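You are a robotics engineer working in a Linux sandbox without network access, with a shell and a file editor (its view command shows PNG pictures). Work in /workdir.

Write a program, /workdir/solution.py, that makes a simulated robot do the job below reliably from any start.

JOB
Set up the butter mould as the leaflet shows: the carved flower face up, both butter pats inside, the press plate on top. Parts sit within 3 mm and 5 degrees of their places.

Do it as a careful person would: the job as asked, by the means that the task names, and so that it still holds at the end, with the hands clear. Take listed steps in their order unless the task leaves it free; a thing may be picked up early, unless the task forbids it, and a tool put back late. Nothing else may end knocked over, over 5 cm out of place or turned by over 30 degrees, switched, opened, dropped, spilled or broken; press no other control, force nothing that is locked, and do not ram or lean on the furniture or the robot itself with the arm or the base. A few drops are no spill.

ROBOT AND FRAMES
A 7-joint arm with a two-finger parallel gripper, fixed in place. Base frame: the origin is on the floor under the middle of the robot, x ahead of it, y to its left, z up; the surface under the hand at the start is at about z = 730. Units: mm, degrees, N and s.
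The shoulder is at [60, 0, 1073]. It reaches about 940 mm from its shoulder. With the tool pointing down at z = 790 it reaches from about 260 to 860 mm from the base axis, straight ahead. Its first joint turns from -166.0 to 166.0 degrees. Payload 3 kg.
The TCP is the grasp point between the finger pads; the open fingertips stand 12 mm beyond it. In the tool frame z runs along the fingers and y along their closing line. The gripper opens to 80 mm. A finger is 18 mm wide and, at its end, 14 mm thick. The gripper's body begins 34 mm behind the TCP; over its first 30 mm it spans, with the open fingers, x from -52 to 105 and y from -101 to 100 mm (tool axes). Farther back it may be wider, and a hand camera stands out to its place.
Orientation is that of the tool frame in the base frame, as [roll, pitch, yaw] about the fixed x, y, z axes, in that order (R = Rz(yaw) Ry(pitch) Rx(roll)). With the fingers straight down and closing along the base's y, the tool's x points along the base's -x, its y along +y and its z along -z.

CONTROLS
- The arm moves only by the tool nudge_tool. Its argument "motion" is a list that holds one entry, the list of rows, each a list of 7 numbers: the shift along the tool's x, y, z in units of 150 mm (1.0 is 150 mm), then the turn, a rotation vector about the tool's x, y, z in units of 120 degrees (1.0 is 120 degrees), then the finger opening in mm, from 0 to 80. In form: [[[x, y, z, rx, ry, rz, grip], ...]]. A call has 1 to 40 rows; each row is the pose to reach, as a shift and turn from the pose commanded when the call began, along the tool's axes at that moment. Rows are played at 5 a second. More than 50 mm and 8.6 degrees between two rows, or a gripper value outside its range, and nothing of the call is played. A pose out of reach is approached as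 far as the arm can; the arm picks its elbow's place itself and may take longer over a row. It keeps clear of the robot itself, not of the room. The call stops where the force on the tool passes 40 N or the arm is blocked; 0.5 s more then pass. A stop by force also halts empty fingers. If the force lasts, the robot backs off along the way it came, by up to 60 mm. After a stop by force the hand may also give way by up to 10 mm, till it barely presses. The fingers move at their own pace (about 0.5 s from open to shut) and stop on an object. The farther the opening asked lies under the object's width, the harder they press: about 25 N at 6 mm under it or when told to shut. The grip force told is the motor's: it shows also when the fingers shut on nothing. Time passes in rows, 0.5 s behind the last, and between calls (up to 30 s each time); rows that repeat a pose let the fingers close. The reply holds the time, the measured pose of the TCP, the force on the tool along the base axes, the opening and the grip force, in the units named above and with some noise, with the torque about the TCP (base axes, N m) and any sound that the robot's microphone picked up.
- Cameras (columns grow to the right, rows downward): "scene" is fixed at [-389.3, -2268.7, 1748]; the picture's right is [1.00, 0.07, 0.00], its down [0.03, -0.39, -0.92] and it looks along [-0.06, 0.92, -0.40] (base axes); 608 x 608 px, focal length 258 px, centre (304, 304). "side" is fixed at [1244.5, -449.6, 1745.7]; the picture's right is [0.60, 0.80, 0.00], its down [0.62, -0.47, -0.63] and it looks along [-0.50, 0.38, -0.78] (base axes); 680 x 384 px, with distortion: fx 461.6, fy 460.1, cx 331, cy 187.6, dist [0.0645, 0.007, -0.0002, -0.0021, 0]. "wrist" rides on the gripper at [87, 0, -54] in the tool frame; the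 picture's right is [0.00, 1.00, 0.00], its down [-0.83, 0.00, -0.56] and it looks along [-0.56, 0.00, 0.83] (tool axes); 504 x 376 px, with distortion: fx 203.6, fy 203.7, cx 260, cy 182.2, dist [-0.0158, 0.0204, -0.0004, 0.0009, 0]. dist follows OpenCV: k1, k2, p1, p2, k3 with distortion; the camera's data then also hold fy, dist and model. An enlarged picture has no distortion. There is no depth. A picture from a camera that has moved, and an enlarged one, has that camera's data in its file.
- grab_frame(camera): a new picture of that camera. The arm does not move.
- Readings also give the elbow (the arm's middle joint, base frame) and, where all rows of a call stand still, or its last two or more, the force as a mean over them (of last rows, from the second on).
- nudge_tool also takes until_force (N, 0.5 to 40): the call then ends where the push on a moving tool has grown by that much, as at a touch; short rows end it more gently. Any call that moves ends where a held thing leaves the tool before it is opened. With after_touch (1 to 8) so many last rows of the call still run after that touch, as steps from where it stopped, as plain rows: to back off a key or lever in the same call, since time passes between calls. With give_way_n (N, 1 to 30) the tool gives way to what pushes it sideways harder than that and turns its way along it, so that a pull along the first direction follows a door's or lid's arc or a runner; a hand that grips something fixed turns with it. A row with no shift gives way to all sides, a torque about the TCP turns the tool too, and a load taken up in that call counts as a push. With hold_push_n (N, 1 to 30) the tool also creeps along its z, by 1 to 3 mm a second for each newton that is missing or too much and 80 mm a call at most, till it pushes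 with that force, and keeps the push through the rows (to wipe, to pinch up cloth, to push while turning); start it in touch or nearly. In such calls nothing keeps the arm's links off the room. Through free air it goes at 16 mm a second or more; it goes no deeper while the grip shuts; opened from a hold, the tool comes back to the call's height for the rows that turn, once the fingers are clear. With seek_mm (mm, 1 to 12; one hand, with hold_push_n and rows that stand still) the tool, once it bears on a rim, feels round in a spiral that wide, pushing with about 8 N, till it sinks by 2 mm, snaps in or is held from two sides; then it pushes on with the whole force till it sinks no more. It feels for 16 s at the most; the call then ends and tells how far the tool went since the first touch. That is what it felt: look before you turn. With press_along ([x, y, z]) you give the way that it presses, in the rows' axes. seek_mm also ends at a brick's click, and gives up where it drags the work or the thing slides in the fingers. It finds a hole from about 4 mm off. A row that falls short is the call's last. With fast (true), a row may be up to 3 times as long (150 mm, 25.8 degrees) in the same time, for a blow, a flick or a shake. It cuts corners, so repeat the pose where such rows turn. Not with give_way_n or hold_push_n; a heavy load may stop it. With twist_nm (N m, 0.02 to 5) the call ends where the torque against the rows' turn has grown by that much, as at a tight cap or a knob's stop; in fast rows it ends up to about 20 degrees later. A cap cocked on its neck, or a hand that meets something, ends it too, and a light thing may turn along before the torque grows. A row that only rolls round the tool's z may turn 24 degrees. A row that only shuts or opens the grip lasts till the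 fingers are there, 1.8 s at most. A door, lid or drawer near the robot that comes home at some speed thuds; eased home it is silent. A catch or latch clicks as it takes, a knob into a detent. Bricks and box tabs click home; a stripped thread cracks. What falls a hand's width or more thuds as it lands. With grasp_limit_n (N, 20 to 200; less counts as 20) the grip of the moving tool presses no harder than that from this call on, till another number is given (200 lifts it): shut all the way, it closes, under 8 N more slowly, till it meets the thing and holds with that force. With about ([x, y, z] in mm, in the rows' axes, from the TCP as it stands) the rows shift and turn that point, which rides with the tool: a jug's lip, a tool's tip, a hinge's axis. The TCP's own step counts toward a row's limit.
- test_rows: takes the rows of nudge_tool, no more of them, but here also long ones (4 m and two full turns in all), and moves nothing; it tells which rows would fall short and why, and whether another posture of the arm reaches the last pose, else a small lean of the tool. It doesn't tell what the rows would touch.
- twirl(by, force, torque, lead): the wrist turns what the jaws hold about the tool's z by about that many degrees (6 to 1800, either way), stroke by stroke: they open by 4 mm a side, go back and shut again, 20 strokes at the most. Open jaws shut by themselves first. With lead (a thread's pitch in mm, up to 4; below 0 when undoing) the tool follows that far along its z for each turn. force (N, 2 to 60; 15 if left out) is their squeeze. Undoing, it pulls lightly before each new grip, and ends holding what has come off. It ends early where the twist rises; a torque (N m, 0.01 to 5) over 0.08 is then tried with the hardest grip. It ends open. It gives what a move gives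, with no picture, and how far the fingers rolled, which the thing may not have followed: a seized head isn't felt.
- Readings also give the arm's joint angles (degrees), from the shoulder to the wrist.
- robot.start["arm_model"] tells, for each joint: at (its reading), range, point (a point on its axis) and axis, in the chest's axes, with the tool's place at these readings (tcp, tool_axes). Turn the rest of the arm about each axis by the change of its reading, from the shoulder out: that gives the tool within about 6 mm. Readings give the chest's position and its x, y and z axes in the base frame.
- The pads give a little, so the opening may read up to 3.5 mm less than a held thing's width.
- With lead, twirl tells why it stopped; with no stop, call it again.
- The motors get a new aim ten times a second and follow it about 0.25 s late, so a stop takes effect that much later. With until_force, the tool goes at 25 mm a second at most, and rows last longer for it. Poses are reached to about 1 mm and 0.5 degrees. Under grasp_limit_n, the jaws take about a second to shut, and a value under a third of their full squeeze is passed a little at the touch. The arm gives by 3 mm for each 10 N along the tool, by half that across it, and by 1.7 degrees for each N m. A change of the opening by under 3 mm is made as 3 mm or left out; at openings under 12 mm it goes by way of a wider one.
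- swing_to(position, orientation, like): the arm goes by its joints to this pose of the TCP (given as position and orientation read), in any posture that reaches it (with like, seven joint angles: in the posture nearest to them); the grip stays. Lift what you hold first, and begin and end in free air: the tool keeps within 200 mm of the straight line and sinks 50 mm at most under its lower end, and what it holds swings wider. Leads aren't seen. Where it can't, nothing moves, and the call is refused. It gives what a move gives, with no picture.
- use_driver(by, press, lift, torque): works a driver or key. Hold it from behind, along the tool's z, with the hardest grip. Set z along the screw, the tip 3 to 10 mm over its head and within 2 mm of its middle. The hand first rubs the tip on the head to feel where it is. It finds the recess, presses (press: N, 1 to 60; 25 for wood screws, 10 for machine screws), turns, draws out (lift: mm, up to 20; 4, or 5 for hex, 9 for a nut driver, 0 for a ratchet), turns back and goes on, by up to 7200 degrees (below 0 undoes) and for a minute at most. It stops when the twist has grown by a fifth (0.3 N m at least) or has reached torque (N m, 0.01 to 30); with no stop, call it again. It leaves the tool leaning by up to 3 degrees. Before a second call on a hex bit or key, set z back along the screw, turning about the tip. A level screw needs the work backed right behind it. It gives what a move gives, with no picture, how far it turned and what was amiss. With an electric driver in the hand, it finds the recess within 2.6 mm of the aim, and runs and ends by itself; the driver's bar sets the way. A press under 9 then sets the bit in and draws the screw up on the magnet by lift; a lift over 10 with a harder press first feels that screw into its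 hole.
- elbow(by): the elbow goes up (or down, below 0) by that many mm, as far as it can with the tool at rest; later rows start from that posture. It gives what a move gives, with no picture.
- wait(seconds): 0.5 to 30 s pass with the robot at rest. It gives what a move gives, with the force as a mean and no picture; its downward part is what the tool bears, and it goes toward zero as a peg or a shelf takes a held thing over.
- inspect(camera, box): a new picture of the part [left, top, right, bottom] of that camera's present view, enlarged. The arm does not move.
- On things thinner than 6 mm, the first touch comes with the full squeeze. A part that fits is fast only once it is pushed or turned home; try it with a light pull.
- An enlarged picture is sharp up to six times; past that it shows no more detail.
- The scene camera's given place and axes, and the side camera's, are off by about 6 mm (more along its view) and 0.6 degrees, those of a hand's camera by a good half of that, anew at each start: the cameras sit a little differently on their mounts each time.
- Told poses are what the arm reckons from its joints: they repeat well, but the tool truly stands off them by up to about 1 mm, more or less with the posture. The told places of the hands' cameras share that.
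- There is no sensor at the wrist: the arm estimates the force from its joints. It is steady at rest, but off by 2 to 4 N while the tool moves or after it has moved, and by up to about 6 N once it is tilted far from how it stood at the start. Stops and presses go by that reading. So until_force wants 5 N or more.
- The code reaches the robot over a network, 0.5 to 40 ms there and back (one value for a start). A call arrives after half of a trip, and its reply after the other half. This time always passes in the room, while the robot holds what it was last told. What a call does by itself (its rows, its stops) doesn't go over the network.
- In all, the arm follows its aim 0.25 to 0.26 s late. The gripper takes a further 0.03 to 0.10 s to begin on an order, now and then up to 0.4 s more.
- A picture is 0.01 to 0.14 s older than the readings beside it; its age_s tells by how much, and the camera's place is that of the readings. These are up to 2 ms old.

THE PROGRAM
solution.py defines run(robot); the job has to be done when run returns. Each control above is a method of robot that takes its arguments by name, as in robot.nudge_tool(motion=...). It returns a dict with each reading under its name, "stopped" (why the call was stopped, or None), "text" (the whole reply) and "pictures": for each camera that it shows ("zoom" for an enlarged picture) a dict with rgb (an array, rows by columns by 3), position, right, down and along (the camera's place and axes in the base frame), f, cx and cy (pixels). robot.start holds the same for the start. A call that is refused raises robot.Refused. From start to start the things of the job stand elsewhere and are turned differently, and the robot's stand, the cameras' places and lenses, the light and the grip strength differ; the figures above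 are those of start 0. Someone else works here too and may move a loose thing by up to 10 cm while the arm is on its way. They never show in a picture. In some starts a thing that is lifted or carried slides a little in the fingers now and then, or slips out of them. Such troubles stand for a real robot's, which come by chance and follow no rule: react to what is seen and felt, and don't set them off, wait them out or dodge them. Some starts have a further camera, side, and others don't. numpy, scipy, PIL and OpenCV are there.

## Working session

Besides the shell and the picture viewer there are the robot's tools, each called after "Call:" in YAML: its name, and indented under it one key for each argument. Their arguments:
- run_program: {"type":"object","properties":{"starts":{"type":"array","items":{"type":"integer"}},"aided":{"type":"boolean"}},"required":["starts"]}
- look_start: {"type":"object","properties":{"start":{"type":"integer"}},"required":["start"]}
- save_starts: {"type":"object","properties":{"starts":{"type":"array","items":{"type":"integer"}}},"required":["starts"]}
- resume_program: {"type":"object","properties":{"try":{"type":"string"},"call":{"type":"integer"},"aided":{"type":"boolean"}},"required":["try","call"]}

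Start 0 reads:
time: 0.0
position: [374.3, -261.3, 1031.4]
orientation: [-180.0, 0.0, -180.0]
contact_force: [0.0, 0.0, 0.0]
moment: [0.0, 0.0, 0.0]
finger_gap: 79.9
grasp_force: 0.1
joint angles: [13.0, -33.4, -50.3, 145.9, -29.1, 60.4, -16.7]
elbow: [-51.9, -90.9, 1365.8]
chest position: [-0.1, -0.0, 1073.0]
chest axes: [[1.0, -0.0002, 0.0], [0.0002, 1.0, 0.0], [0.0, 0.0, 1.0]]
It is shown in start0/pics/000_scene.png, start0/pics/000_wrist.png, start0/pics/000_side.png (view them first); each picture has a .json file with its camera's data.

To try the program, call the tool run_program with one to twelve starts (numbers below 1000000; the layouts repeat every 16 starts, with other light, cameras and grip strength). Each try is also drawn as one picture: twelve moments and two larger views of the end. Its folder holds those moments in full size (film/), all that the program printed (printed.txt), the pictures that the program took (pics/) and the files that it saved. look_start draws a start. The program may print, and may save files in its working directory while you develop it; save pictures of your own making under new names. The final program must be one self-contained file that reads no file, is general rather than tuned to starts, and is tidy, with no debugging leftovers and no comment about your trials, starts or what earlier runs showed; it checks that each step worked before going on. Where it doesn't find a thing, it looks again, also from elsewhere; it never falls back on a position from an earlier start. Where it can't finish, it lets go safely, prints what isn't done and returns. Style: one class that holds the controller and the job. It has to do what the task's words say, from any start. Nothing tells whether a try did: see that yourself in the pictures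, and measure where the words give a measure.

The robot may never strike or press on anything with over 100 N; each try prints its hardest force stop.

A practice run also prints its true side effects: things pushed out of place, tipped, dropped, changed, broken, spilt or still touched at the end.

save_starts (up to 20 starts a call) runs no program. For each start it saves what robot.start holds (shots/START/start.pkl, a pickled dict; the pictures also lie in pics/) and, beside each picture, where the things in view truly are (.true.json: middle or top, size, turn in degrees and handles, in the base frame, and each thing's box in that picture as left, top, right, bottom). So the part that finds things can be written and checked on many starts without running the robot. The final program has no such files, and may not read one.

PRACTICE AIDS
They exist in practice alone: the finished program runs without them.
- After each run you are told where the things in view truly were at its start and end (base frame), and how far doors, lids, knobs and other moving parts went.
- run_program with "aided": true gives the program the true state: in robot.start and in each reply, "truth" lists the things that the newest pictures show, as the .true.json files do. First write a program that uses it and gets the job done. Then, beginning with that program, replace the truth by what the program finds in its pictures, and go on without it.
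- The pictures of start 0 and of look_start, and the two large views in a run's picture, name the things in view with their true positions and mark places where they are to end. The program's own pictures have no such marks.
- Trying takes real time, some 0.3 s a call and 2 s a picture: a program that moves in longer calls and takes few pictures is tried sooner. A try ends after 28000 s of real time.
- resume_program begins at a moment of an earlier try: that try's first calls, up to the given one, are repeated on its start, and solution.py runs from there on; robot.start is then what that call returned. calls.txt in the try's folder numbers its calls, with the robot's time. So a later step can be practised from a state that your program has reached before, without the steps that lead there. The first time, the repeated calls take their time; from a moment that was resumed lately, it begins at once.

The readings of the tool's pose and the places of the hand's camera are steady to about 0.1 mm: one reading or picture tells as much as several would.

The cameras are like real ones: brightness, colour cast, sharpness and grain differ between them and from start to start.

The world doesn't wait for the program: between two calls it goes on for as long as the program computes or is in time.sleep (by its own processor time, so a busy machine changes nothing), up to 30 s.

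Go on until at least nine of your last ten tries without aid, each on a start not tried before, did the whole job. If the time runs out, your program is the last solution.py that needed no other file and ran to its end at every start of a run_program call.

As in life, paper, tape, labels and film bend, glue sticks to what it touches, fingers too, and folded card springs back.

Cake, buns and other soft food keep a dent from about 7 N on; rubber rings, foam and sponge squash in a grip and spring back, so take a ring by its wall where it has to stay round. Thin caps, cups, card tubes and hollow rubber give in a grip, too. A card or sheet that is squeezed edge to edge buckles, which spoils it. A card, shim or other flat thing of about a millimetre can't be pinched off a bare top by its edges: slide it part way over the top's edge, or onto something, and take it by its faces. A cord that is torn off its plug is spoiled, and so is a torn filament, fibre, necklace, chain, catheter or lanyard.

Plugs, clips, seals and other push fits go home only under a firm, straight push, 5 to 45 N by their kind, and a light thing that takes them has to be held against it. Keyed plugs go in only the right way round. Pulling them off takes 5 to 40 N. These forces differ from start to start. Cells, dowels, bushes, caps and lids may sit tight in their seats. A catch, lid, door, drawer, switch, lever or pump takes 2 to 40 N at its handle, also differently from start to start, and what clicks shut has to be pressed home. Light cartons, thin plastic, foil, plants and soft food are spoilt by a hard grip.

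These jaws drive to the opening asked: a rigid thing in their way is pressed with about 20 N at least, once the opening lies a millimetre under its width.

```bash
cd /workdir; ls -laR . | head -50; cat start0/pics/*.json; nproc; python3 -V; python3 -c "import cv2,scipy,numpy;print(cv2.__version__,scipy.__version__,numpy.__version__)"
```

```text
.:
total 16
drwxr-xr-x  4 agent agent 4096 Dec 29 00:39 .
drwxr-xr-x 22 root  root  4096 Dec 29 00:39 ..
drwxr-xr-x  2 agent agent 4096 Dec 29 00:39 pics
drwxr-xr-x  3 agent agent 4096 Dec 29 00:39 start0

./pics:
total 8
drwxr-xr-x 2 agent agent 4096 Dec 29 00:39 .
drwxr-xr-x 4 agent agent 4096 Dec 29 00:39 ..

./start0:
total 12
drwxr-xr-x 3 agent agent 4096 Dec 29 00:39 .
drwxr-xr-x 4 agent agent 4096 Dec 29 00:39 ..
drwxr-xr-x 2 agent agent 4096 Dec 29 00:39 pics

./start0/pics:
total 1168
drwxr-xr-x 2 agent agent   4096 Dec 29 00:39 .
drwxr-xr-x 3 agent agent   4096 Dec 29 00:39 ..
-rw-r--r-- 1 agent agent    197 Jan  1  1970 000_scene.json
-rw-r--r-- 1 agent agent 477352 Jan  1  1970 000_scene.png
-rw-r--r-- 1 agent agent    275 Jan  1  1970 000_side.json
-rw-r--r-- 1 agent agent 446044 Jan  1  1970 000_side.png
-rw-r--r-- 1 agent agent    272 Jan  1  1970 000_wrist.json
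-rw-r--r-- 1 agent agent 249104 Jan  1  1970 000_wrist.png
{"position": [-389.3, -2268.7, 1748.0], "right": [0.9978, 0.0657, 0.0], "down": [0.026, -0.3948, -0.9184], "along": [-0.0604, 0.9164, -0.3957], "f": 258.4, "cx": 304.0, "cy": 304.0, "age_s": 0.101}{"position": [1244.5, -449.6, 1745.7], "right": [0.6032, 0.7976, 0.0], "down": [0.6225, -0.4707, -0.6253], "along": [-0.4987, 0.3771, -0.7804], "f": 461.6, "cx": 331.0, "cy": 187.6, "fy": 460.1, "dist": [0.0645, 0.007, -0.0002, -0.0021, 0], "model": "radial", "age_s": 0.079}{"position": [287.5, -260.6, 1085.1], "right": [-0.0004, 1.0, -0.0001], "down": [0.8265, 0.0005, 0.563], "along": [0.563, 0.0001, -0.8265], "f": 203.6, "cx": 260.0, "cy": 182.2, "fy": 203.7, "dist": [-0.0158, 0.0204, -0.0004, 0.0009, 0], "model": "radial", "age_s": 0.044}2
Python 3.13.15
4.12.0 1.16.1 2.3.5
```

View /workdir/start0/pics/000_scene.png

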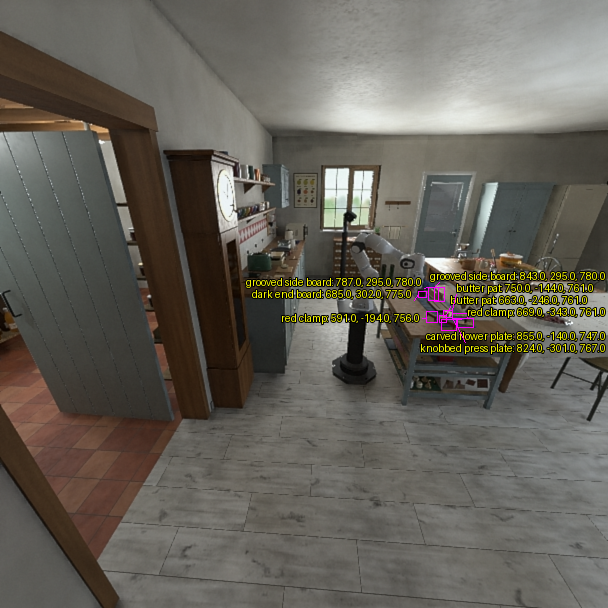

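View /workdir/start0/pics/000_wrist.png

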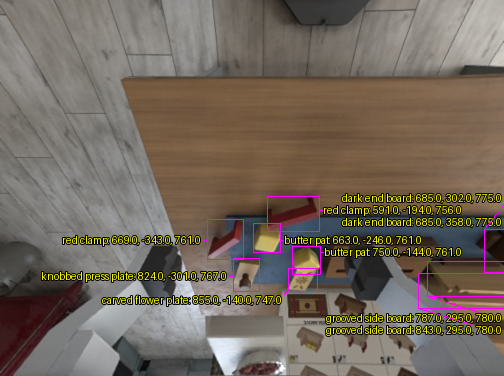

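View /workdir/start0/pics/000_side.png

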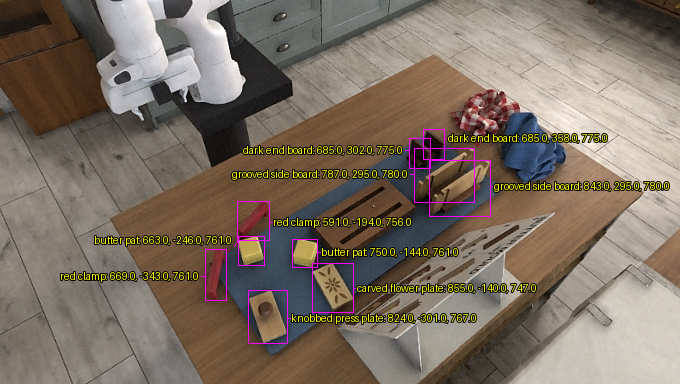

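Call:
save_starts:
  starts: [0,1,2,3,4,5,6,7,8,9,10,11,12,13,14,15]

```text
shots/0: start.pkl, pics/000_scene.true.json, pics/000_wrist.true.json, pics/000_side.true.json
shots/1: start.pkl, pics/000_scene.true.json, pics/000_wrist.true.json, pics/000_side.true.json
shots/2: start.pkl, pics/000_scene.true.json, pics/000_wrist.true.json, pics/000_side.true.json
shots/3: start.pkl, pics/000_scene.true.json, pics/000_wrist.true.json, pics/000_side.true.json
shots/4: start.pkl, pics/000_scene.true.json, pics/000_wrist.true.json, pics/000_side.true.json
shots/5: start.pkl, pics/000_scene.true.json, pics/000_wrist.true.json, pics/000_side.true.json
shots/6: start.pkl, pics/000_scene.true.json, pics/000_wrist.true.json, pics/000_side.true.json
shots/7: start.pkl, pics/000_scene.true.json, pics/000_wrist.true.json, pics/000_side.true.json
shots/8: start.pkl, pics/000_scene.true.json, pics/000_wrist.true.json, pics/000_side.true.json
shots/9: start.pkl, pics/000_scene.true.json, pics/000_wrist.true.json, pics/000_side.true.json
shots/10: start.pkl, pics/000_scene.true.json, pics/000_wrist.true.json, pics/000_side.true.json
shots/11: start.pkl, pics/000_scene.true.json, pics/000_wrist.true.json, pics/000_side.true.json
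shots/12: start.pkl, pics/000_scene.true.json, pics/000_wrist.true.json, pics/000_side.true.json
shots/13: start.pkl, pics/000_scene.true.json, pics/000_wrist.true.json, pics/000_side.true.json
shots/14: start.pkl, pics/000_scene.true.json, pics/000_wrist.true.json, pics/000_side.true.json
shots/15: start.pkl, pics/000_scene.true.json, pics/000_wrist.true.json, pics/000_side.true.json
```

Call:
look_start:
  start: 1

```text
time: 0.0
position: [3.4, 535.1, 1049.1]
orientation: [-179.9, 0.0, 180.0]
contact_force: [0.0, 0.0, 0.0]
moment: [0.0, 0.0, 0.0]
finger_gap: 80.2
grasp_force: 0.0
joint angles: [94.7, -0.3, 1.3, 122.3, 0.0, 58.1, 96.0]
elbow: [51.2, 79.9, 1389.0]
chest position: [0.0, 0.2, 1072.9]
chest axes: [[1.0, 0.0, 0.0], [0.0, 1.0, 0.0], [0.0, 0.0, 1.0]]
pictures: runs/002_start1/pics/000_scene.png, runs/002_start1/pics/000_wrist.png, runs/002_start1/pics/000_side.png
```

```bash
cd /workdir; ls -R runs shots/0; cat shots/0/pics/000_side.true.json; echo; python3 -c "
import pickle
d=pickle.load(open('shots/0/start.pkl','rb'))
for k,v in d.items():
    if k!='pictures': print(k,v)
print({k:{a:(b.shape if hasattr(b,'shape') else b) for a,b in v.items()} for k,v in d['pictures'].items()})
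"
```

```text
runs:
002_start1

runs/002_start1:
pics

runs/002_start1/pics:
000_scene.json
000_scene.png
000_side.json
000_side.png
000_wrist.json
000_wrist.png

shots/0:
pics
start.pkl

shots/0/pics:
000_scene.json
000_scene.png
000_scene.true.json
000_side.json
000_side.png
000_side.true.json
000_wrist.json
000_wrist.png
000_wrist.true.json
{"time_s": 0.0, "things": [{"name": "carved flower plate", "centre": [855.0, -140.0, 747.0], "size": [106.0, 54.0, 14.0], "yaw": 170.0, "tilt": 0, "foot_top_z": [740.0, 754.0], "box": [312, 263, 353, 312]}, {"name": "grooved side board", "centre": [787.0, 295.0, 780.0], "size": [200.0, 12.0, 76.0], "yaw": -90.0, "tilt": 0, "foot_top_z": [742.0, 818.0], "box": [414, 148, 474, 202]}, {"name": "dark end board", "centre": [685.0, 358.0, 775.0], "size": [10.0, 65.0, 66.0], "yaw": -90.0, "tilt": 0, "foot_top_z": [742.0, 808.0], "box": [423, 129, 444, 159]}, {"name": "red clamp", "centre": [591.0, -194.0, 756.0], "size": [16.0, 106.0, 52.0], "yaw": 22.0, "tilt": 0, "foot_top_z": [730.0, 782.0], "box": [237, 201, 269, 240]}, {"name": "butter pat", "centre": [663.0, -246.0, 761.0], "size": [49.0, 50.0, 42.0], "yaw": -107.0, "tilt": 0, "foot_top_z": [740.0, 782.0], "box": [238, 236, 264, 265]}, {"name": "grooved side board", "centre": [843.0, 295.0, 780.0], "size": [200.0, 12.0, 76.0], "yaw": -90.0, "tilt": 0, "foot_top_z": [742.0, 818.0], "box": [429, 160, 490, 216]}, {"name": "dark end board", "centre": [685.0, 302.0, 775.0], "size": [10.0, 65.0, 66.0], "yaw": -90.0, "tilt": 0, "foot_top_z": [742.0, 808.0], "box": [409, 138, 430, 168]}, {"name": "red clamp", "centre": [669.0, -343.0, 761.0], "size": [16.0, 106.0, 52.0], "yaw": -132.0, "tilt": 6, "foot_top_z": [730.0, 793.0], "box": [205, 249, 226, 300]}, {"name": "butter pat", "centre": [750.0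, -144.0, 761.0], "size": [49.0, 50.0, 42.0], "yaw": -141.0, "tilt": 0, "foot_top_z": [740.0, 782.0], "box": [292, 239, 317, 267]}, {"name": "knobbed press plate", "centre": [824.0, -301.0, 767.0], "size": [106.0, 54.0, 54.0], "yaw": -14.0, "tilt": 0, "foot_top_z": [740.0, 794.0], "box": [248, 290, 287, 343]}]}
stopped None
text time: 0.0
position: [374.3, -261.3, 1031.4]
orientation: [-180.0, 0.0, -180.0]
contact_force: [0.0, 0.0, 0.0]
moment: [0.0, 0.0, 0.0]
finger_gap: 79.9
grasp_force: 0.1
joint angles: [13.0, -33.4, -50.3, 145.9, -29.1, 60.4, -16.7]
elbow: [-51.9, -90.9, 1365.8]
chest position: [-0.1, -0.0, 1073.0]
chest axes: [[1.0, -0.0002, 0.0], [0.0002, 1.0, 0.0], [0.0, 0.0, 1.0]]
time 0.0
position [374.3, -261.3, 1031.4]
orientation [-180.0, 0.0, -180.0]
contact_force [0.0, 0.0, 0.0]
moment [0.0, 0.0, 0.0]
finger_gap 79.9
grasp_force 0.1
joint angles [13.0, -33.4, -50.3, 145.9, -29.1, 60.4, -16.7]
elbow [-51.9, -90.9, 1365.8]
chest position [-0.1, -0.0, 1073.0]
chest axes [[1.0, -0.0002, 0.0], [0.0002, 1.0, 0.0], [0.0, 0.0, 1.0]]
arm_model {'at': [13.05, -33.42, -50.32, 145.91, -29.13, 60.36, -16.74], 'range': [[-164.0, 164.0], [-99.0, 99.0], [-164.0, 164.0], [6.0, 174.0], [-164.0, 164.0], [-33.0, 179.0], [-209.0, 119.0]], 'point': [[60.0, 0.0, 0.0], [60.0, 0.0, 0.0], [-109.5, -39.3, 263.8], [-52.4, -91.2, 292.8], [289.9, -235.9, 165.6], [289.9, -235.9, 165.6], [374.2, -261.2, 58.6]], 'axis': [[0.0, 0.0, 1.0], [-0.2257, 0.9742, 0.0], [-0.5365, -0.1243, 0.8347], [0.4817, 0.767, 0.4239], [0.8327, -0.2498, -0.4942], [0.2878, 0.9577, 0.0009], [0.0006, 0.0007, -1.0]], 'slides': [False, False, False, False, False, False, False], 'tcp': [374.3, -261.1, -41.4], 'tool_axes': [[-1.0, -0.0001, -0.0006], [-0.0001, 1.0, 0.0007], [0.0006, 0.0007, -1.0]]}
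{'scene': {'position': (3,), 'right': (3,), 'down': (3,), 'along': (3,), 'f': 258.4, 'cx': 304.0, 'cy': 304.0, 'age_s': 0.101, 'rgb': (608, 608, 3)}, 'wrist': {'position': (3,), 'right': (3,), 'down': (3,), 'along': (3,), 'f': 203.6, 'cx': 260.0, 'cy': 182.2, 'fy': 203.7, 'dist': (5,), 'model': 'radial', 'age_s': 0.044, 'rgb': (376, 504, 3)}, 'side': {'position': (3,), 'right': (3,), 'down': (3,), 'along': (3,), 'f': 461.6, 'cx': 331.0, 'cy': 187.6, 'fy': 460.1, 'dist': (5,), 'model': 'radial', 'age_s': 0.079, 'rgb': (384, 680, 3)}}
```

View /workdir/runs/002_start1/pics/000_side.png

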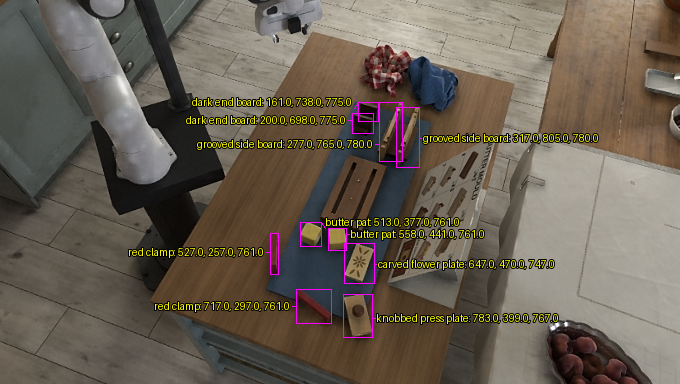

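View /workdir/runs/002_start1/pics/000_wrist.png

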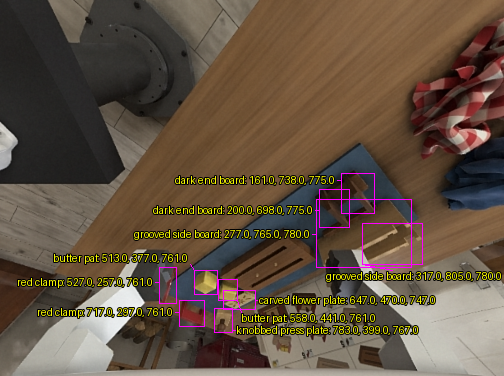

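```bash
cd /workdir; mkdir -p tmp; cat > tmp/mont.py <<'E'
import cv2,numpy as np,json
for cam in ['side','wrist']:
  for h in range(2):
    ims=[cv2.imread(f'shots/{i}/pics/000_{cam}.png') for i in range(h*8,h*8+8)]
    H=max(i.shape[0] for i in ims);W=max(i.shape[1] for i in ims)
    ims=[cv2.copyMakeBorder(i,0,H-i.shape[0],0,W-i.shape[1],0) for i in ims]
    ims.append(ims[0]*0)
    m=np.vstack([np.hstack(ims[r*3:r*3+3]) for r in range(3)])
    cv2.imwrite(f'tmp/m_{cam}{h}.png',m)
import pickle
for i in range(16):
    d=pickle.load(open(f'shots/{i}/start.pkl','rb'))
    print(i,d['position'],d['orientation'],d['joint angles'],d['chest position'], {k:(v['rgb'].shape,v['f']) for k,v in d['pictures'].items()})
    T={}
    for cam in ['side','wrist','scene']:
        for t in json.load(open(f'shots/{i}/pics/000_{cam}.true.json'))['things']:
            T[(t['name'],tuple(t['centre']))]=t
    for k in sorted(T):
        t=T[k];print('   ',t['name'],t['centre'],t['size'],t['yaw'],t['tilt'],t['foot_top_z'])
E
python3 tmp/mont.py
```

```text
0 [374.3, -261.3, 1031.4] [-180.0, 0.0, -180.0] [13.0, -33.4, -50.3, 145.9, -29.1, 60.4, -16.7] [-0.1, -0.0, 1073.0] {'scene': ((608, 608, 3), 258.4), 'wrist': ((376, 504, 3), 203.6), 'side': ((384, 680, 3), 461.6)}
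    butter pat [663.0, -246.0, 761.0] [49.0, 50.0, 42.0] -107.0 0 [740.0, 782.0]
    butter pat [750.0, -144.0, 761.0] [49.0, 50.0, 42.0] -141.0 0 [740.0, 782.0]
    carved flower plate [855.0, -140.0, 747.0] [106.0, 54.0, 14.0] 170.0 0 [740.0, 754.0]
    dark end board [685.0, 302.0, 775.0] [10.0, 65.0, 66.0] -90.0 0 [742.0, 808.0]
    dark end board [685.0, 358.0, 775.0] [10.0, 65.0, 66.0] -90.0 0 [742.0, 808.0]
    grooved side board [787.0, 295.0, 780.0] [200.0, 12.0, 76.0] -90.0 0 [742.0, 818.0]
    grooved side board [843.0, 295.0, 780.0] [200.0, 12.0, 76.0] -90.0 0 [742.0, 818.0]
    knobbed press plate [824.0, -301.0, 767.0] [106.0, 54.0, 54.0] -14.0 0 [740.0, 794.0]
    red clamp [591.0, -194.0, 756.0] [16.0, 106.0, 52.0] 22.0 0 [730.0, 782.0]
    red clamp [669.0, -343.0, 761.0] [16.0, 106.0, 52.0] -132.0 6 [730.0, 793.0]
1 [3.4, 535.1, 1049.1] [-179.9, 0.0, 180.0] [94.7, -0.3, 1.3, 122.3, 0.0, 58.1, 96.0] [0.0, 0.2, 1072.9] {'scene': ((608, 608, 3), 835.2), 'wrist': ((376, 504, 3), 203.6), 'side': ((384, 680, 3), 507.1)}
    butter pat [513.0, 377.0, 761.0] [49.0, 50.0, 42.0] 130.0 0 [740.0, 782.0]
    butter pat [558.0, 441.0, 761.0] [49.0, 50.0, 42.0] -109.0 0 [740.0, 782.0]
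    carved flower plate [647.0, 470.0, 747.0] [106.0, 54.0, 14.0] -45.0 0 [740.0, 754.0]
    dark end board [161.0, 738.0, 775.0] [10.0, 65.0, 66.0] -45.0 0 [742.0, 808.0]
    dark end board [200.0, 698.0, 775.0] [10.0, 65.0, 66.0] -45.0 0 [742.0, 808.0]
    grooved side board [277.0, 765.0, 780.0] [200.0, 12.0, 76.0] -45.0 0 [742.0, 818.0]
    grooved side board [317.0, 805.0, 780.0] [200.0, 12.0, 76.0] -45.0 0 [742.0, 818.0]
    knobbed press plate [783.0, 399.0, 767.0] [106.0, 54.0, 54.0] 167.0 0 [740.0, 794.0]
    red clamp [527.0, 257.0, 761.0] [16.0, 106.0, 52.0] -111.0 6 [730.0, 793.0]
    red clamp [717.0, 297.0, 761.0] [16.0, 106.0, 52.0] 119.0 6 [730.0, 793.0]
2 [478.2, -81.5, 1020.4] [180.0, 0.0, 180.0] [-4.6, -17.4, -6.3, 145.3, -2.4, 52.0, -9.1] [-0.0, 0.2, 1073.1] {'scene': ((608, 608, 3), 835.2), 'wrist': ((376, 504, 3), 203.6), 'side': ((384, 680, 3), 326.5)}
    blue work board [660.0, 40.0, 743.0] [760.0, 280.0, 26.0] -90.0 0 [730.0, 756.0]
    butter mould sole [650.0, 40.0, 758.0] [250.0, 130.0, 36.0] -90.0 0 [740.0, 776.0]
    butter pat [527.0, -194.0, 761.0] [49.0, 50.0, 42.0] 51.0 0 [740.0, 782.0]
    butter pat [617.0, -164.0, 761.0] [49.0, 50.0, 42.0] 17.0 0 [740.0, 782.0]
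    carved flower plate [747.0, -197.0, 747.0] [106.0, 54.0, 14.0] -19.0 0 [740.0, 754.0]
    dark end board [585.0, 302.0, 775.0] [10.0, 65.0, 66.0] -90.0 0 [742.0, 808.0]
    dark end board [585.0, 358.0, 775.0] [10.0, 65.0, 66.0] -90.0 0 [742.0, 808.0]
    grooved side board [687.0, 295.0, 780.0] [200.0, 12.0, 76.0] -90.0 0 [742.0, 818.0]
    grooved side board [743.0, 295.0, 780.0] [200.0, 12.0, 76.0] -90.0 0 [742.0, 818.0]
    knobbed press plate [730.0, -290.0, 767.0] [106.0, 54.0, 54.0] 0.0 0 [740.0, 794.0]
    red clamp [549.0, -352.0, 761.0] [16.0, 106.0, 52.0] -10.0 6 [730.0, 793.0]
    red clamp [600.0, -260.0, 766.0] [16.0, 106.0, 52.0] -90.0 0 [740.0, 792.0]
3 [88.2, 467.5, 1059.7] [-180.0, 0.0, 180.0] [68.5, -13.4, 17.3, 134.6, 4.6, 58.3, 82.9] [0.1, -0.1, 1073.2] {'scene': ((608, 608, 3), 835.2), 'wrist': ((376, 504, 3), 203.6), 'side': ((384, 680, 3), 261.9)}
    butter pat [498.0, 266.0, 751.0] [49.0, 50.0, 42.0] -145.0 0 [730.0, 772.0]
    butter pat [626.0, 371.0, 761.0] [49.0, 50.0, 42.0] -45.0 0 [740.0, 782.0]
    carved flower plate [682.0, 435.0, 747.0] [106.0, 54.0, 14.0] -45.0 0 [740.0, 754.0]
    dark end board [196.0, 702.0, 775.0] [10.0, 65.0, 66.0] -45.0 0 [742.0, 808.0]
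    dark end board [235.0, 663.0, 775.0] [10.0, 65.0, 66.0] -45.0 0 [742.0, 808.0]
    grooved side board [313.0, 730.0, 780.0] [200.0, 12.0, 76.0] -45.0 0 [742.0, 818.0]
    grooved side board [352.0, 769.0, 780.0] [200.0, 12.0, 76.0] -45.0 0 [742.0, 818.0]
    knobbed press plate [817.0, 378.0, 767.0] [106.0, 54.0, 54.0] -49.0 0 [740.0, 794.0]
    red clamp [588.0, 320.0, 766.0] [16.0, 106.0, 52.0] 40.0 0 [740.0, 792.0]
    red clamp [679.0, 240.0, 766.0] [16.0, 106.0, 52.0] -45.0 0 [740.0, 792.0]
4 [366.9, 384.0, 1064.8] [-180.0, 0.0, 179.9] [51.4, -9.1, 0.0, 129.9, 0.0, 59.2, 51.4] [0.1, 0.0, 1073.0] {'scene': ((608, 608, 3), 697.4), 'wrist': ((376, 504, 3), 203.6), 'side': ((384, 680, 3), 272.1)}
    butter pat [686.0, -130.0, 761.0] [49.0, 50.0, 42.0] 83.0 0 [740.0, 782.0]
    butter pat [755.0, -80.0, 761.0] [49.0, 50.0, 42.0] -90.0 0 [740.0, 782.0]
    carved flower plate [850.0, -62.0, 747.0] [106.0, 54.0, 14.0] 87.0 0 [740.0, 754.0]
    dark end board [685.0, 402.0, 775.0] [10.0, 65.0, 66.0] -90.0 0 [742.0, 808.0]
    dark end board [685.0, 458.0, 775.0] [10.0, 65.0, 66.0] -90.0 0 [742.0, 808.0]
    grooved side board [787.0, 395.0, 780.0] [200.0, 12.0, 76.0] -90.0 0 [742.0, 818.0]
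    grooved side board [843.0, 395.0, 780.0] [200.0, 12.0, 76.0] -90.0 0 [742.0, 818.0]
    knobbed press plate [862.0, -220.0, 767.0] [106.0, 54.0, 54.0] -82.0 0 [740.0, 794.0]
    red clamp [577.0, -64.0, 761.0] [16.0, 106.0, 52.0] 129.0 7 [730.0, 792.0]
    red clamp [681.0, -249.0, 761.0] [16.0, 106.0, 52.0] -167.0 6 [730.0, 793.0]
5 [380.7, -97.1, 1071.5] [179.9, 0.1, 179.9] [-14.0, -39.1, -2.7, 154.7, -1.8, 64.3, -15.2] [0.1, 0.0, 1073.0] {'scene': ((608, 608, 3), 835.2), 'wrist': ((376, 504, 3), 203.6), 'side': ((384, 680, 3), 519.4)}
    butter mould sole [650.0, -10.0, 758.0] [250.0, 130.0, 36.0] -90.0 0 [740.0, 776.0]
    butter pat [470.0, -206.0, 751.0] [49.0, 50.0, 42.0] -161.0 0 [730.0, 772.0]
    butter pat [646.0, -188.0, 761.0] [49.0, 50.0, 42.0] -4.0 0 [740.0, 782.0]
    carved flower plate [768.0, -222.0, 747.0] [106.0, 54.0, 14.0] 93.0 0 [740.0, 754.0]
    dark end board [585.0, 252.0, 775.0] [10.0, 65.0, 66.0] -90.0 0 [742.0, 808.0]
    dark end board [585.0, 308.0, 775.0] [10.0, 65.0, 66.0] -90.0 0 [742.0, 808.0]
    grooved side board [687.0, 245.0, 780.0] [200.0, 12.0, 76.0] -90.0 0 [742.0, 818.0]
    grooved side board [743.0, 245.0, 780.0] [200.0, 12.0, 76.0] -90.0 0 [742.0, 818.0]
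    knobbed press plate [787.0, -364.0, 767.0] [106.0, 54.0, 54.0] 15.0 0 [740.0, 794.0]
    red clamp [567.0, -263.0, 766.0] [16.0, 106.0, 52.0] -150.0 0 [740.0, 792.0]
    red clamp [648.0, -298.0, 766.0] [16.0, 106.0, 52.0] -32.0 0 [740.0, 792.0]
6 [255.1, 470.5, 1093.3] [-180.0, 0.0, -180.0] [66.1, -7.5, 1.4, 123.9, 0.2, 63.6, 67.4] [0.0, 0.0, 1073.0] {'scene': ((608, 608, 3), 299.2), 'wrist': ((376, 504, 3), 203.6), 'side': ((384, 680, 3), 519.4)}
    butter pat [568.0, -20.0, 761.0] [49.0, 50.0, 42.0] 11.0 0 [740.0, 782.0]
    butter pat [655.0, -30.0, 761.0] [49.0, 50.0, 42.0] -90.0 0 [740.0, 782.0]
    carved flower plate [728.0, -14.0, 747.0] [106.0, 54.0, 14.0] 89.0 0 [740.0, 754.0]
    dark end board [585.0, 452.0, 775.0] [10.0, 65.0, 66.0] -90.0 0 [742.0, 808.0]
    dark end board [585.0, 508.0, 775.0] [10.0, 65.0, 66.0] -90.0 0 [742.0, 808.0]
    grooved side board [687.0, 445.0, 780.0] [200.0, 12.0, 76.0] -90.0 0 [742.0, 818.0]
    grooved side board [743.0, 445.0, 780.0] [200.0, 12.0, 76.0] -90.0 0 [742.0, 818.0]
    knobbed press plate [713.0, -195.0, 767.0] [106.0, 54.0, 54.0] 61.0 10 [730.0, 804.0]
    red clamp [535.0, -107.0, 761.0] [16.0, 106.0, 52.0] 117.0 6 [730.0, 793.0]
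    red clamp [620.0, -142.0, 766.0] [16.0, 106.0, 52.0] -2.0 0 [740.0, 792.0]
7 [471.3, 115.2, 1043.7] [-180.0, 0.0, 180.0] [15.5, -19.0, 0.1, 143.2, 0.1, 55.7, 15.6] [0.1, -0.0, 1073.0] {'scene': ((608, 608, 3), 835.2), 'wrist': ((376, 504, 3), 203.6), 'side': ((384, 680, 3), 271.1)}
    blue work board [660.0, 140.0, 743.0] [760.0, 280.0, 26.0] -90.0 0 [730.0, 756.0]
    butter mould sole [650.0, 140.0, 758.0] [250.0, 130.0, 36.0] -90.0 0 [740.0, 776.0]
    butter pat [483.0, -38.0, 751.0] [49.0, 50.0, 42.0] -139.0 0 [730.0, 772.0]
    butter pat [615.0, -158.0, 761.0] [49.0, 50.0, 42.0] -84.0 0 [740.0, 782.0]
    carved flower plate [755.0, -39.0, 747.0] [106.0, 54.0, 14.0] -180.0 0 [740.0, 754.0]
    dark end board [585.0, 402.0, 775.0] [10.0, 65.0, 66.0] -90.0 0 [742.0, 808.0]
    dark end board [585.0, 458.0, 775.0] [10.0, 65.0, 66.0] -90.0 0 [742.0, 808.0]
    grooved side board [687.0, 395.0, 780.0] [200.0, 12.0, 76.0] -90.0 0 [742.0, 818.0]
    grooved side board [743.0, 395.0, 780.0] [200.0, 12.0, 76.0] -90.0 0 [742.0, 818.0]
    knobbed press plate [736.0, -222.0, 767.0] [106.0, 54.0, 54.0] 171.0 0 [740.0, 794.0]
    red clamp [510.0, -123.0, 761.0] [16.0, 106.0, 52.0] -120.0 6 [730.0, 793.0]
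    red clamp [578.0, -244.0, 761.0] [16.0, 106.0, 52.0] -139.0 6 [730.0, 793.0]
8 [394.1, 226.5, 992.2] [-179.9, 0.0, -179.9] [34.1, -18.6, 0.0, 151.3, -0.1, 47.4, 34.1] [-0.1, 0.0, 1073.1] {'scene': ((608, 608, 3), 255.1), 'wrist': ((376, 504, 3), 203.6), 'side': ((384, 680, 3), 519.4)}
    blue work board [438.0, 566.0, 743.0] [760.0, 280.0, 26.0] -45.0 0 [730.0, 756.0]
    breakfast tray [520.0, 237.0, 580.0] [320.0, 280.0, 20.0] -45.0 0 [570.0, 590.0]
    butter mould sole [431.0, 559.0, 758.0] [250.0, 130.0, 36.0] -45.0 0 [740.0, 776.0]
    butter pat [443.0, 311.0, 751.0] [49.0, 50.0, 42.0] 175.0 0 [730.0, 772.0]
    butter pat [590.0, 407.0, 761.0] [49.0, 50.0, 42.0] -45.0 0 [740.0, 782.0]
    carved flower plate [647.0, 470.0, 747.0] [106.0, 54.0, 14.0] -45.0 0 [740.0, 754.0]
    dark end board [160.0, 738.0, 775.0] [10.0, 65.0, 66.0] -45.0 0 [742.0, 808.0]
    dark end board [200.0, 698.0, 775.0] [10.0, 65.0, 66.0] -45.0 0 [742.0, 808.0]
    grooved side board [277.0, 765.0, 780.0] [200.0, 12.0, 76.0] -45.0 0 [742.0, 818.0]
    grooved side board [316.0, 805.0, 780.0] [200.0, 12.0, 76.0] -45.0 0 [742.0, 818.0]
    knobbed press plate [780.0, 407.0, 767.0] [106.0, 54.0, 54.0] -74.0 0 [740.0, 794.0]
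    red clamp [608.0, 311.0, 766.0] [16.0, 106.0, 52.0] -45.0 0 [740.0, 792.0]
    red clamp [662.0, 249.0, 761.0] [16.0, 106.0, 52.0] 96.0 6 [730.0, 793.0]
9 [429.9, -74.7, 1034.2] [-180.0, -0.1, 179.9] [-10.4, -27.7, -1.0, 152.2, -0.6, 55.6, -10.9] [-0.0, -0.1, 1073.0] {'scene': ((608, 608, 3), 835.2), 'wrist': ((376, 504, 3), 203.6), 'side': ((384, 680, 3), 295.0)}
    blue work board [660.0, 40.0, 743.0] [760.0, 280.0, 26.0] -90.0 0 [730.0, 756.0]
    butter mould sole [650.0, 40.0, 758.0] [250.0, 130.0, 36.0] -90.0 0 [740.0, 776.0]
    butter pat [573.0, -136.0, 761.0] [49.0, 50.0, 42.0] 94.0 0 [740.0, 782.0]
    butter pat [655.0, -180.0, 761.0] [49.0, 50.0, 42.0] -90.0 0 [740.0, 782.0]
    carved flower plate [755.0, -185.0, 747.0] [106.0, 54.0, 14.0] 91.0 0 [740.0, 754.0]
    dark end board [585.0, 302.0, 775.0] [10.0, 65.0, 66.0] -90.0 0 [742.0, 808.0]
    dark end board [585.0, 358.0, 775.0] [10.0, 65.0, 66.0] -90.0 0 [742.0, 808.0]
    grooved side board [687.0, 295.0, 780.0] [200.0, 12.0, 76.0] -90.0 0 [742.0, 818.0]
    grooved side board [743.0, 295.0, 780.0] [200.0, 12.0, 76.0] -90.0 0 [742.0, 818.0]
    knobbed press plate [780.0, -338.0, 767.0] [106.0, 54.0, 54.0] 150.0 0 [740.0, 794.0]
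    red clamp [485.0, -112.0, 756.0] [16.0, 106.0, 52.0] -5.0 0 [730.0, 782.0]
    red clamp [600.0, -310.0, 766.0] [16.0, 106.0, 52.0] -90.0 0 [740.0, 792.0]
10 [420.6, 87.2, 1091.7] [180.0, -0.1, 179.9] [12.6, -32.5, 0.9, 147.1, 0.6, 65.5, 13.2] [-0.1, -0.1, 1073.1] {'scene': ((608, 608, 3), 835.2), 'wrist': ((376, 504, 3), 203.6), 'side': ((384, 680, 3), 311.6)}
    blue work board [660.0, 90.0, 743.0] [760.0, 280.0, 26.0] -90.0 0 [730.0, 756.0]
    butter mould sole [650.0, 90.0, 758.0] [250.0, 130.0, 36.0] -90.0 0 [740.0, 776.0]
    butter pat [524.0, -58.0, 761.0] [49.0, 50.0, 42.0] 82.0 0 [740.0, 782.0]
    butter pat [722.0, -161.0, 761.0] [49.0, 50.0, 42.0] -1.0 0 [740.0, 782.0]
    carved flower plate [787.0, -18.0, 747.0] [106.0, 54.0, 14.0] 88.0 0 [740.0, 754.0]
    dark end board [585.0, 352.0, 775.0] [10.0, 65.0, 66.0] -90.0 0 [742.0, 808.0]
    dark end board [585.0, 408.0, 775.0] [10.0, 65.0, 66.0] -90.0 0 [742.0, 808.0]
    grooved side board [687.0, 345.0, 780.0] [200.0, 12.0, 76.0] -90.0 0 [742.0, 818.0]
    grooved side board [743.0, 345.0, 780.0] [200.0, 12.0, 76.0] -90.0 0 [742.0, 818.0]
    knobbed press plate [732.0, -282.0, 767.0] [106.0, 54.0, 54.0] 169.0 0 [740.0, 794.0]
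    red clamp [597.0, -184.0, 766.0] [16.0, 106.0, 52.0] 94.0 0 [740.0, 792.0]
    red clamp [613.0, -300.0, 761.0] [16.0, 106.0, 52.0] -171.0 6 [730.0, 793.0]
11 [469.1, 176.4, 998.8] [-179.9, 0.0, -180.0] [22.9, -11.8, 0.4, 143.4, 0.1, 48.4, 23.3] [-0.1, -0.0, 1073.0] {'scene': ((608, 608, 3), 835.2), 'wrist': ((376, 504, 3), 203.6), 'side': ((384, 680, 3), 519.4)}
    breakfast tray [555.0, 202.0, 580.0] [320.0, 280.0, 20.0] -45.0 0 [570.0, 590.0]
    butter mould sole [466.0, 523.0, 758.0] [250.0, 130.0, 36.0] -45.0 0 [740.0, 776.0]
    butter pat [537.0, 307.0, 761.0] [49.0, 50.0, 42.0] -157.0 0 [740.0, 782.0]
    butter pat [590.0, 375.0, 761.0] [49.0, 50.0, 42.0] 121.0 0 [740.0, 782.0]
    carved flower plate [669.0, 515.0, 747.0] [106.0, 54.0, 14.0] -55.0 0 [740.0, 754.0]
    dark end board [196.0, 702.0, 775.0] [10.0, 65.0, 66.0] -45.0 0 [742.0, 808.0]
    dark end board [235.0, 663.0, 775.0] [10.0, 65.0, 66.0] -45.0 0 [742.0, 808.0]
    grooved side board [312.0, 730.0, 780.0] [200.0, 12.0, 76.0] -45.0 0 [742.0, 818.0]
    grooved side board [352.0, 769.0, 780.0] [200.0, 12.0, 76.0] -45.0 0 [742.0, 818.0]
    knobbed press plate [781.0, 291.0, 766.0] [106.0, 54.0, 54.0] -70.0 10 [730.0, 803.0]
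    red clamp [581.0, 239.0, 761.0] [16.0, 106.0, 52.0] 145.0 6 [730.0, 793.0]
    red clamp [703.0, 213.0, 761.0] [16.0, 106.0, 52.0] 172.0 6 [730.0, 793.0]
12 [462.8, -57.7, 1044.8] [180.0, 0.0, 180.0] [-6.9, -22.8, -1.2, 146.4, -0.5, 56.4, -7.7] [0.0, 0.0, 1072.8] {'scene': ((608, 608, 3), 674.7), 'wrist': ((376, 504, 3), 203.6), 'side': ((384, 680, 3), 263.6)}
    blue work board [660.0, 90.0, 743.0] [760.0, 280.0, 26.0] -90.0 0 [730.0, 756.0]
    butter mould sole [650.0, 90.0, 758.0] [250.0, 130.0, 36.0] -90.0 0 [740.0, 776.0]
    butter pat [570.0, -130.0, 761.0] [49.0, 50.0, 42.0] -90.0 0 [740.0, 782.0]
    butter pat [655.0, -130.0, 761.0] [49.0, 50.0, 42.0] -90.0 0 [740.0, 782.0]
    carved flower plate [735.0, -109.0, 747.0] [106.0, 54.0, 14.0] -104.0 0 [740.0, 754.0]
    dark end board [585.0, 352.0, 775.0] [10.0, 65.0, 66.0] -90.0 0 [742.0, 808.0]
    dark end board [585.0, 408.0, 775.0] [10.0, 65.0, 66.0] -90.0 0 [742.0, 808.0]
    grooved side board [687.0, 345.0, 780.0] [200.0, 12.0, 76.0] -90.0 0 [742.0, 818.0]
    grooved side board [743.0, 345.0, 780.0] [200.0, 12.0, 76.0] -90.0 0 [742.0, 818.0]
    knobbed press plate [789.0, -282.0, 767.0] [106.0, 54.0, 54.0] -115.0 0 [740.0, 794.0]
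    red clamp [477.0, -129.0, 756.0] [16.0, 106.0, 52.0] 148.0 0 [730.0, 782.0]
    red clamp [552.0, -290.0, 756.0] [16.0, 106.0, 52.0] -106.0 0 [730.0, 782.0]
13 [467.2, -130.3, 1050.3] [180.0, -0.1, 180.0] [-5.6, -19.7, -11.6, 142.5, -4.6, 57.0, -14.0] [-0.2, -0.1, 1072.9] {'scene': ((608, 608, 3), 603.6), 'wrist': ((376, 504, 3), 203.6), 'side': ((384, 680, 3), 260.9)}
    blue work board [660.0, 90.0, 743.0] [760.0, 280.0, 26.0] -90.0 0 [730.0, 756.0]
    butter mould sole [650.0, 90.0, 758.0] [250.0, 130.0, 36.0] -90.0 0 [740.0, 776.0]
    butter pat [570.0, -130.0, 761.0] [49.0, 50.0, 42.0] -90.0 0 [740.0, 782.0]
    butter pat [665.0, -206.0, 761.0] [49.0, 50.0, 42.0] -167.0 0 [740.0, 782.0]
    carved flower plate [667.0, -92.0, 747.0] [106.0, 54.0, 14.0] 160.0 0 [740.0, 754.0]
    dark end board [585.0, 352.0, 775.0] [10.0, 65.0, 66.0] -90.0 0 [742.0, 808.0]
    dark end board [585.0, 408.0, 775.0] [10.0, 65.0, 66.0] -90.0 0 [742.0, 808.0]
    grooved side board [687.0, 345.0, 780.0] [200.0, 12.0, 76.0] -90.0 0 [742.0, 818.0]
    grooved side board [743.0, 345.0, 780.0] [200.0, 12.0, 76.0] -90.0 0 [742.0, 818.0]
    knobbed press plate [813.0, -289.0, 765.0] [106.0, 54.0, 54.0] 167.0 10 [730.0, 801.0]
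    red clamp [508.0, -104.0, 756.0] [16.0, 106.0, 52.0] 178.0 0 [730.0, 782.0]
    red clamp [609.0, -284.0, 761.0] [16.0, 106.0, 52.0] -113.0 6 [730.0, 793.0]
14 [397.0, 394.2, 1004.3] [180.0, -0.1, 179.9] [49.1, -0.3, 0.4, 129.4, 0.1, 51.0, 49.5] [0.1, -0.3, 1073.2] {'scene': ((608, 608, 3), 258.2), 'wrist': ((376, 504, 3), 203.6), 'side': ((384, 680, 3), 519.4)}
    blue work board [403.0, 601.0, 743.0] [760.0, 280.0, 26.0] -45.0 0 [730.0, 756.0]
    breakfast tray [484.0, 272.0, 580.0] [320.0, 280.0, 20.0] -45.0 0 [570.0, 590.0]
    butter mould sole [396.0, 594.0, 758.0] [250.0, 130.0, 36.0] -45.0 0 [740.0, 776.0]
    butter pat [466.0, 351.0, 761.0] [49.0, 50.0, 42.0] 144.0 0 [740.0, 782.0]
    butter pat [535.0, 465.0, 761.0] [49.0, 50.0, 42.0] -70.0 0 [740.0, 782.0]
    carved flower plate [511.0, 657.0, 747.0] [106.0, 54.0, 14.0] 138.0 0 [740.0, 754.0]
    dark end board [125.0, 773.0, 775.0] [10.0, 65.0, 66.0] -45.0 0 [742.0, 808.0]
    dark end board [165.0, 733.0, 775.0] [10.0, 65.0, 66.0] -45.0 0 [742.0, 808.0]
    grooved side board [242.0, 800.0, 780.0] [200.0, 12.0, 76.0] -45.0 0 [742.0, 818.0]
    grooved side board [281.0, 840.0, 780.0] [200.0, 12.0, 76.0] -45.0 0 [742.0, 818.0]
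    knobbed press plate [764.0, 431.0, 767.0] [106.0, 54.0, 54.0] -159.0 0 [740.0, 794.0]
    red clamp [573.0, 346.0, 766.0] [16.0, 106.0, 52.0] -45.0 0 [740.0, 792.0]
    red clamp [608.0, 311.0, 766.0] [16.0, 106.0, 52.0] -45.0 0 [740.0, 792.0]
15 [262.5, 381.0, 1024.9] [-180.0, 0.0, -180.0] [61.6, -16.7, 0.4, 144.0, 0.1, 52.7, 61.9] [-0.0, -0.2, 1073.0] {'scene': ((608, 608, 3), 835.2), 'wrist': ((376, 504, 3), 203.6), 'side': ((384, 680, 3), 519.4)}
    butter pat [542.0, -59.0, 761.0] [49.0, 50.0, 42.0] 81.0 0 [740.0, 782.0]
    butter pat [655.0, -80.0, 761.0] [49.0, 50.0, 42.0] -90.0 0 [740.0, 782.0]
    carved flower plate [782.0, -38.0, 747.0] [106.0, 54.0, 14.0] 107.0 0 [740.0, 754.0]
    dark end board [585.0, 402.0, 775.0] [10.0, 65.0, 66.0] -90.0 0 [742.0, 808.0]
    dark end board [585.0, 458.0, 775.0] [10.0, 65.0, 66.0] -90.0 0 [742.0, 808.0]
    grooved side board [687.0, 395.0, 780.0] [200.0, 12.0, 76.0] -90.0 0 [742.0, 818.0]
    grooved side board [743.0, 395.0, 780.0] [200.0, 12.0, 76.0] -90.0 0 [742.0, 818.0]
    knobbed press plate [750.0, -224.0, 767.0] [106.0, 54.0, 54.0] 55.0 0 [740.0, 794.0]
    red clamp [493.0, -164.0, 756.0] [16.0, 106.0, 52.0] 161.0 0 [730.0, 782.0]
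    red clamp [624.0, -233.0, 766.0] [16.0, 106.0, 52.0] -99.0 0 [740.0, 792.0]
```

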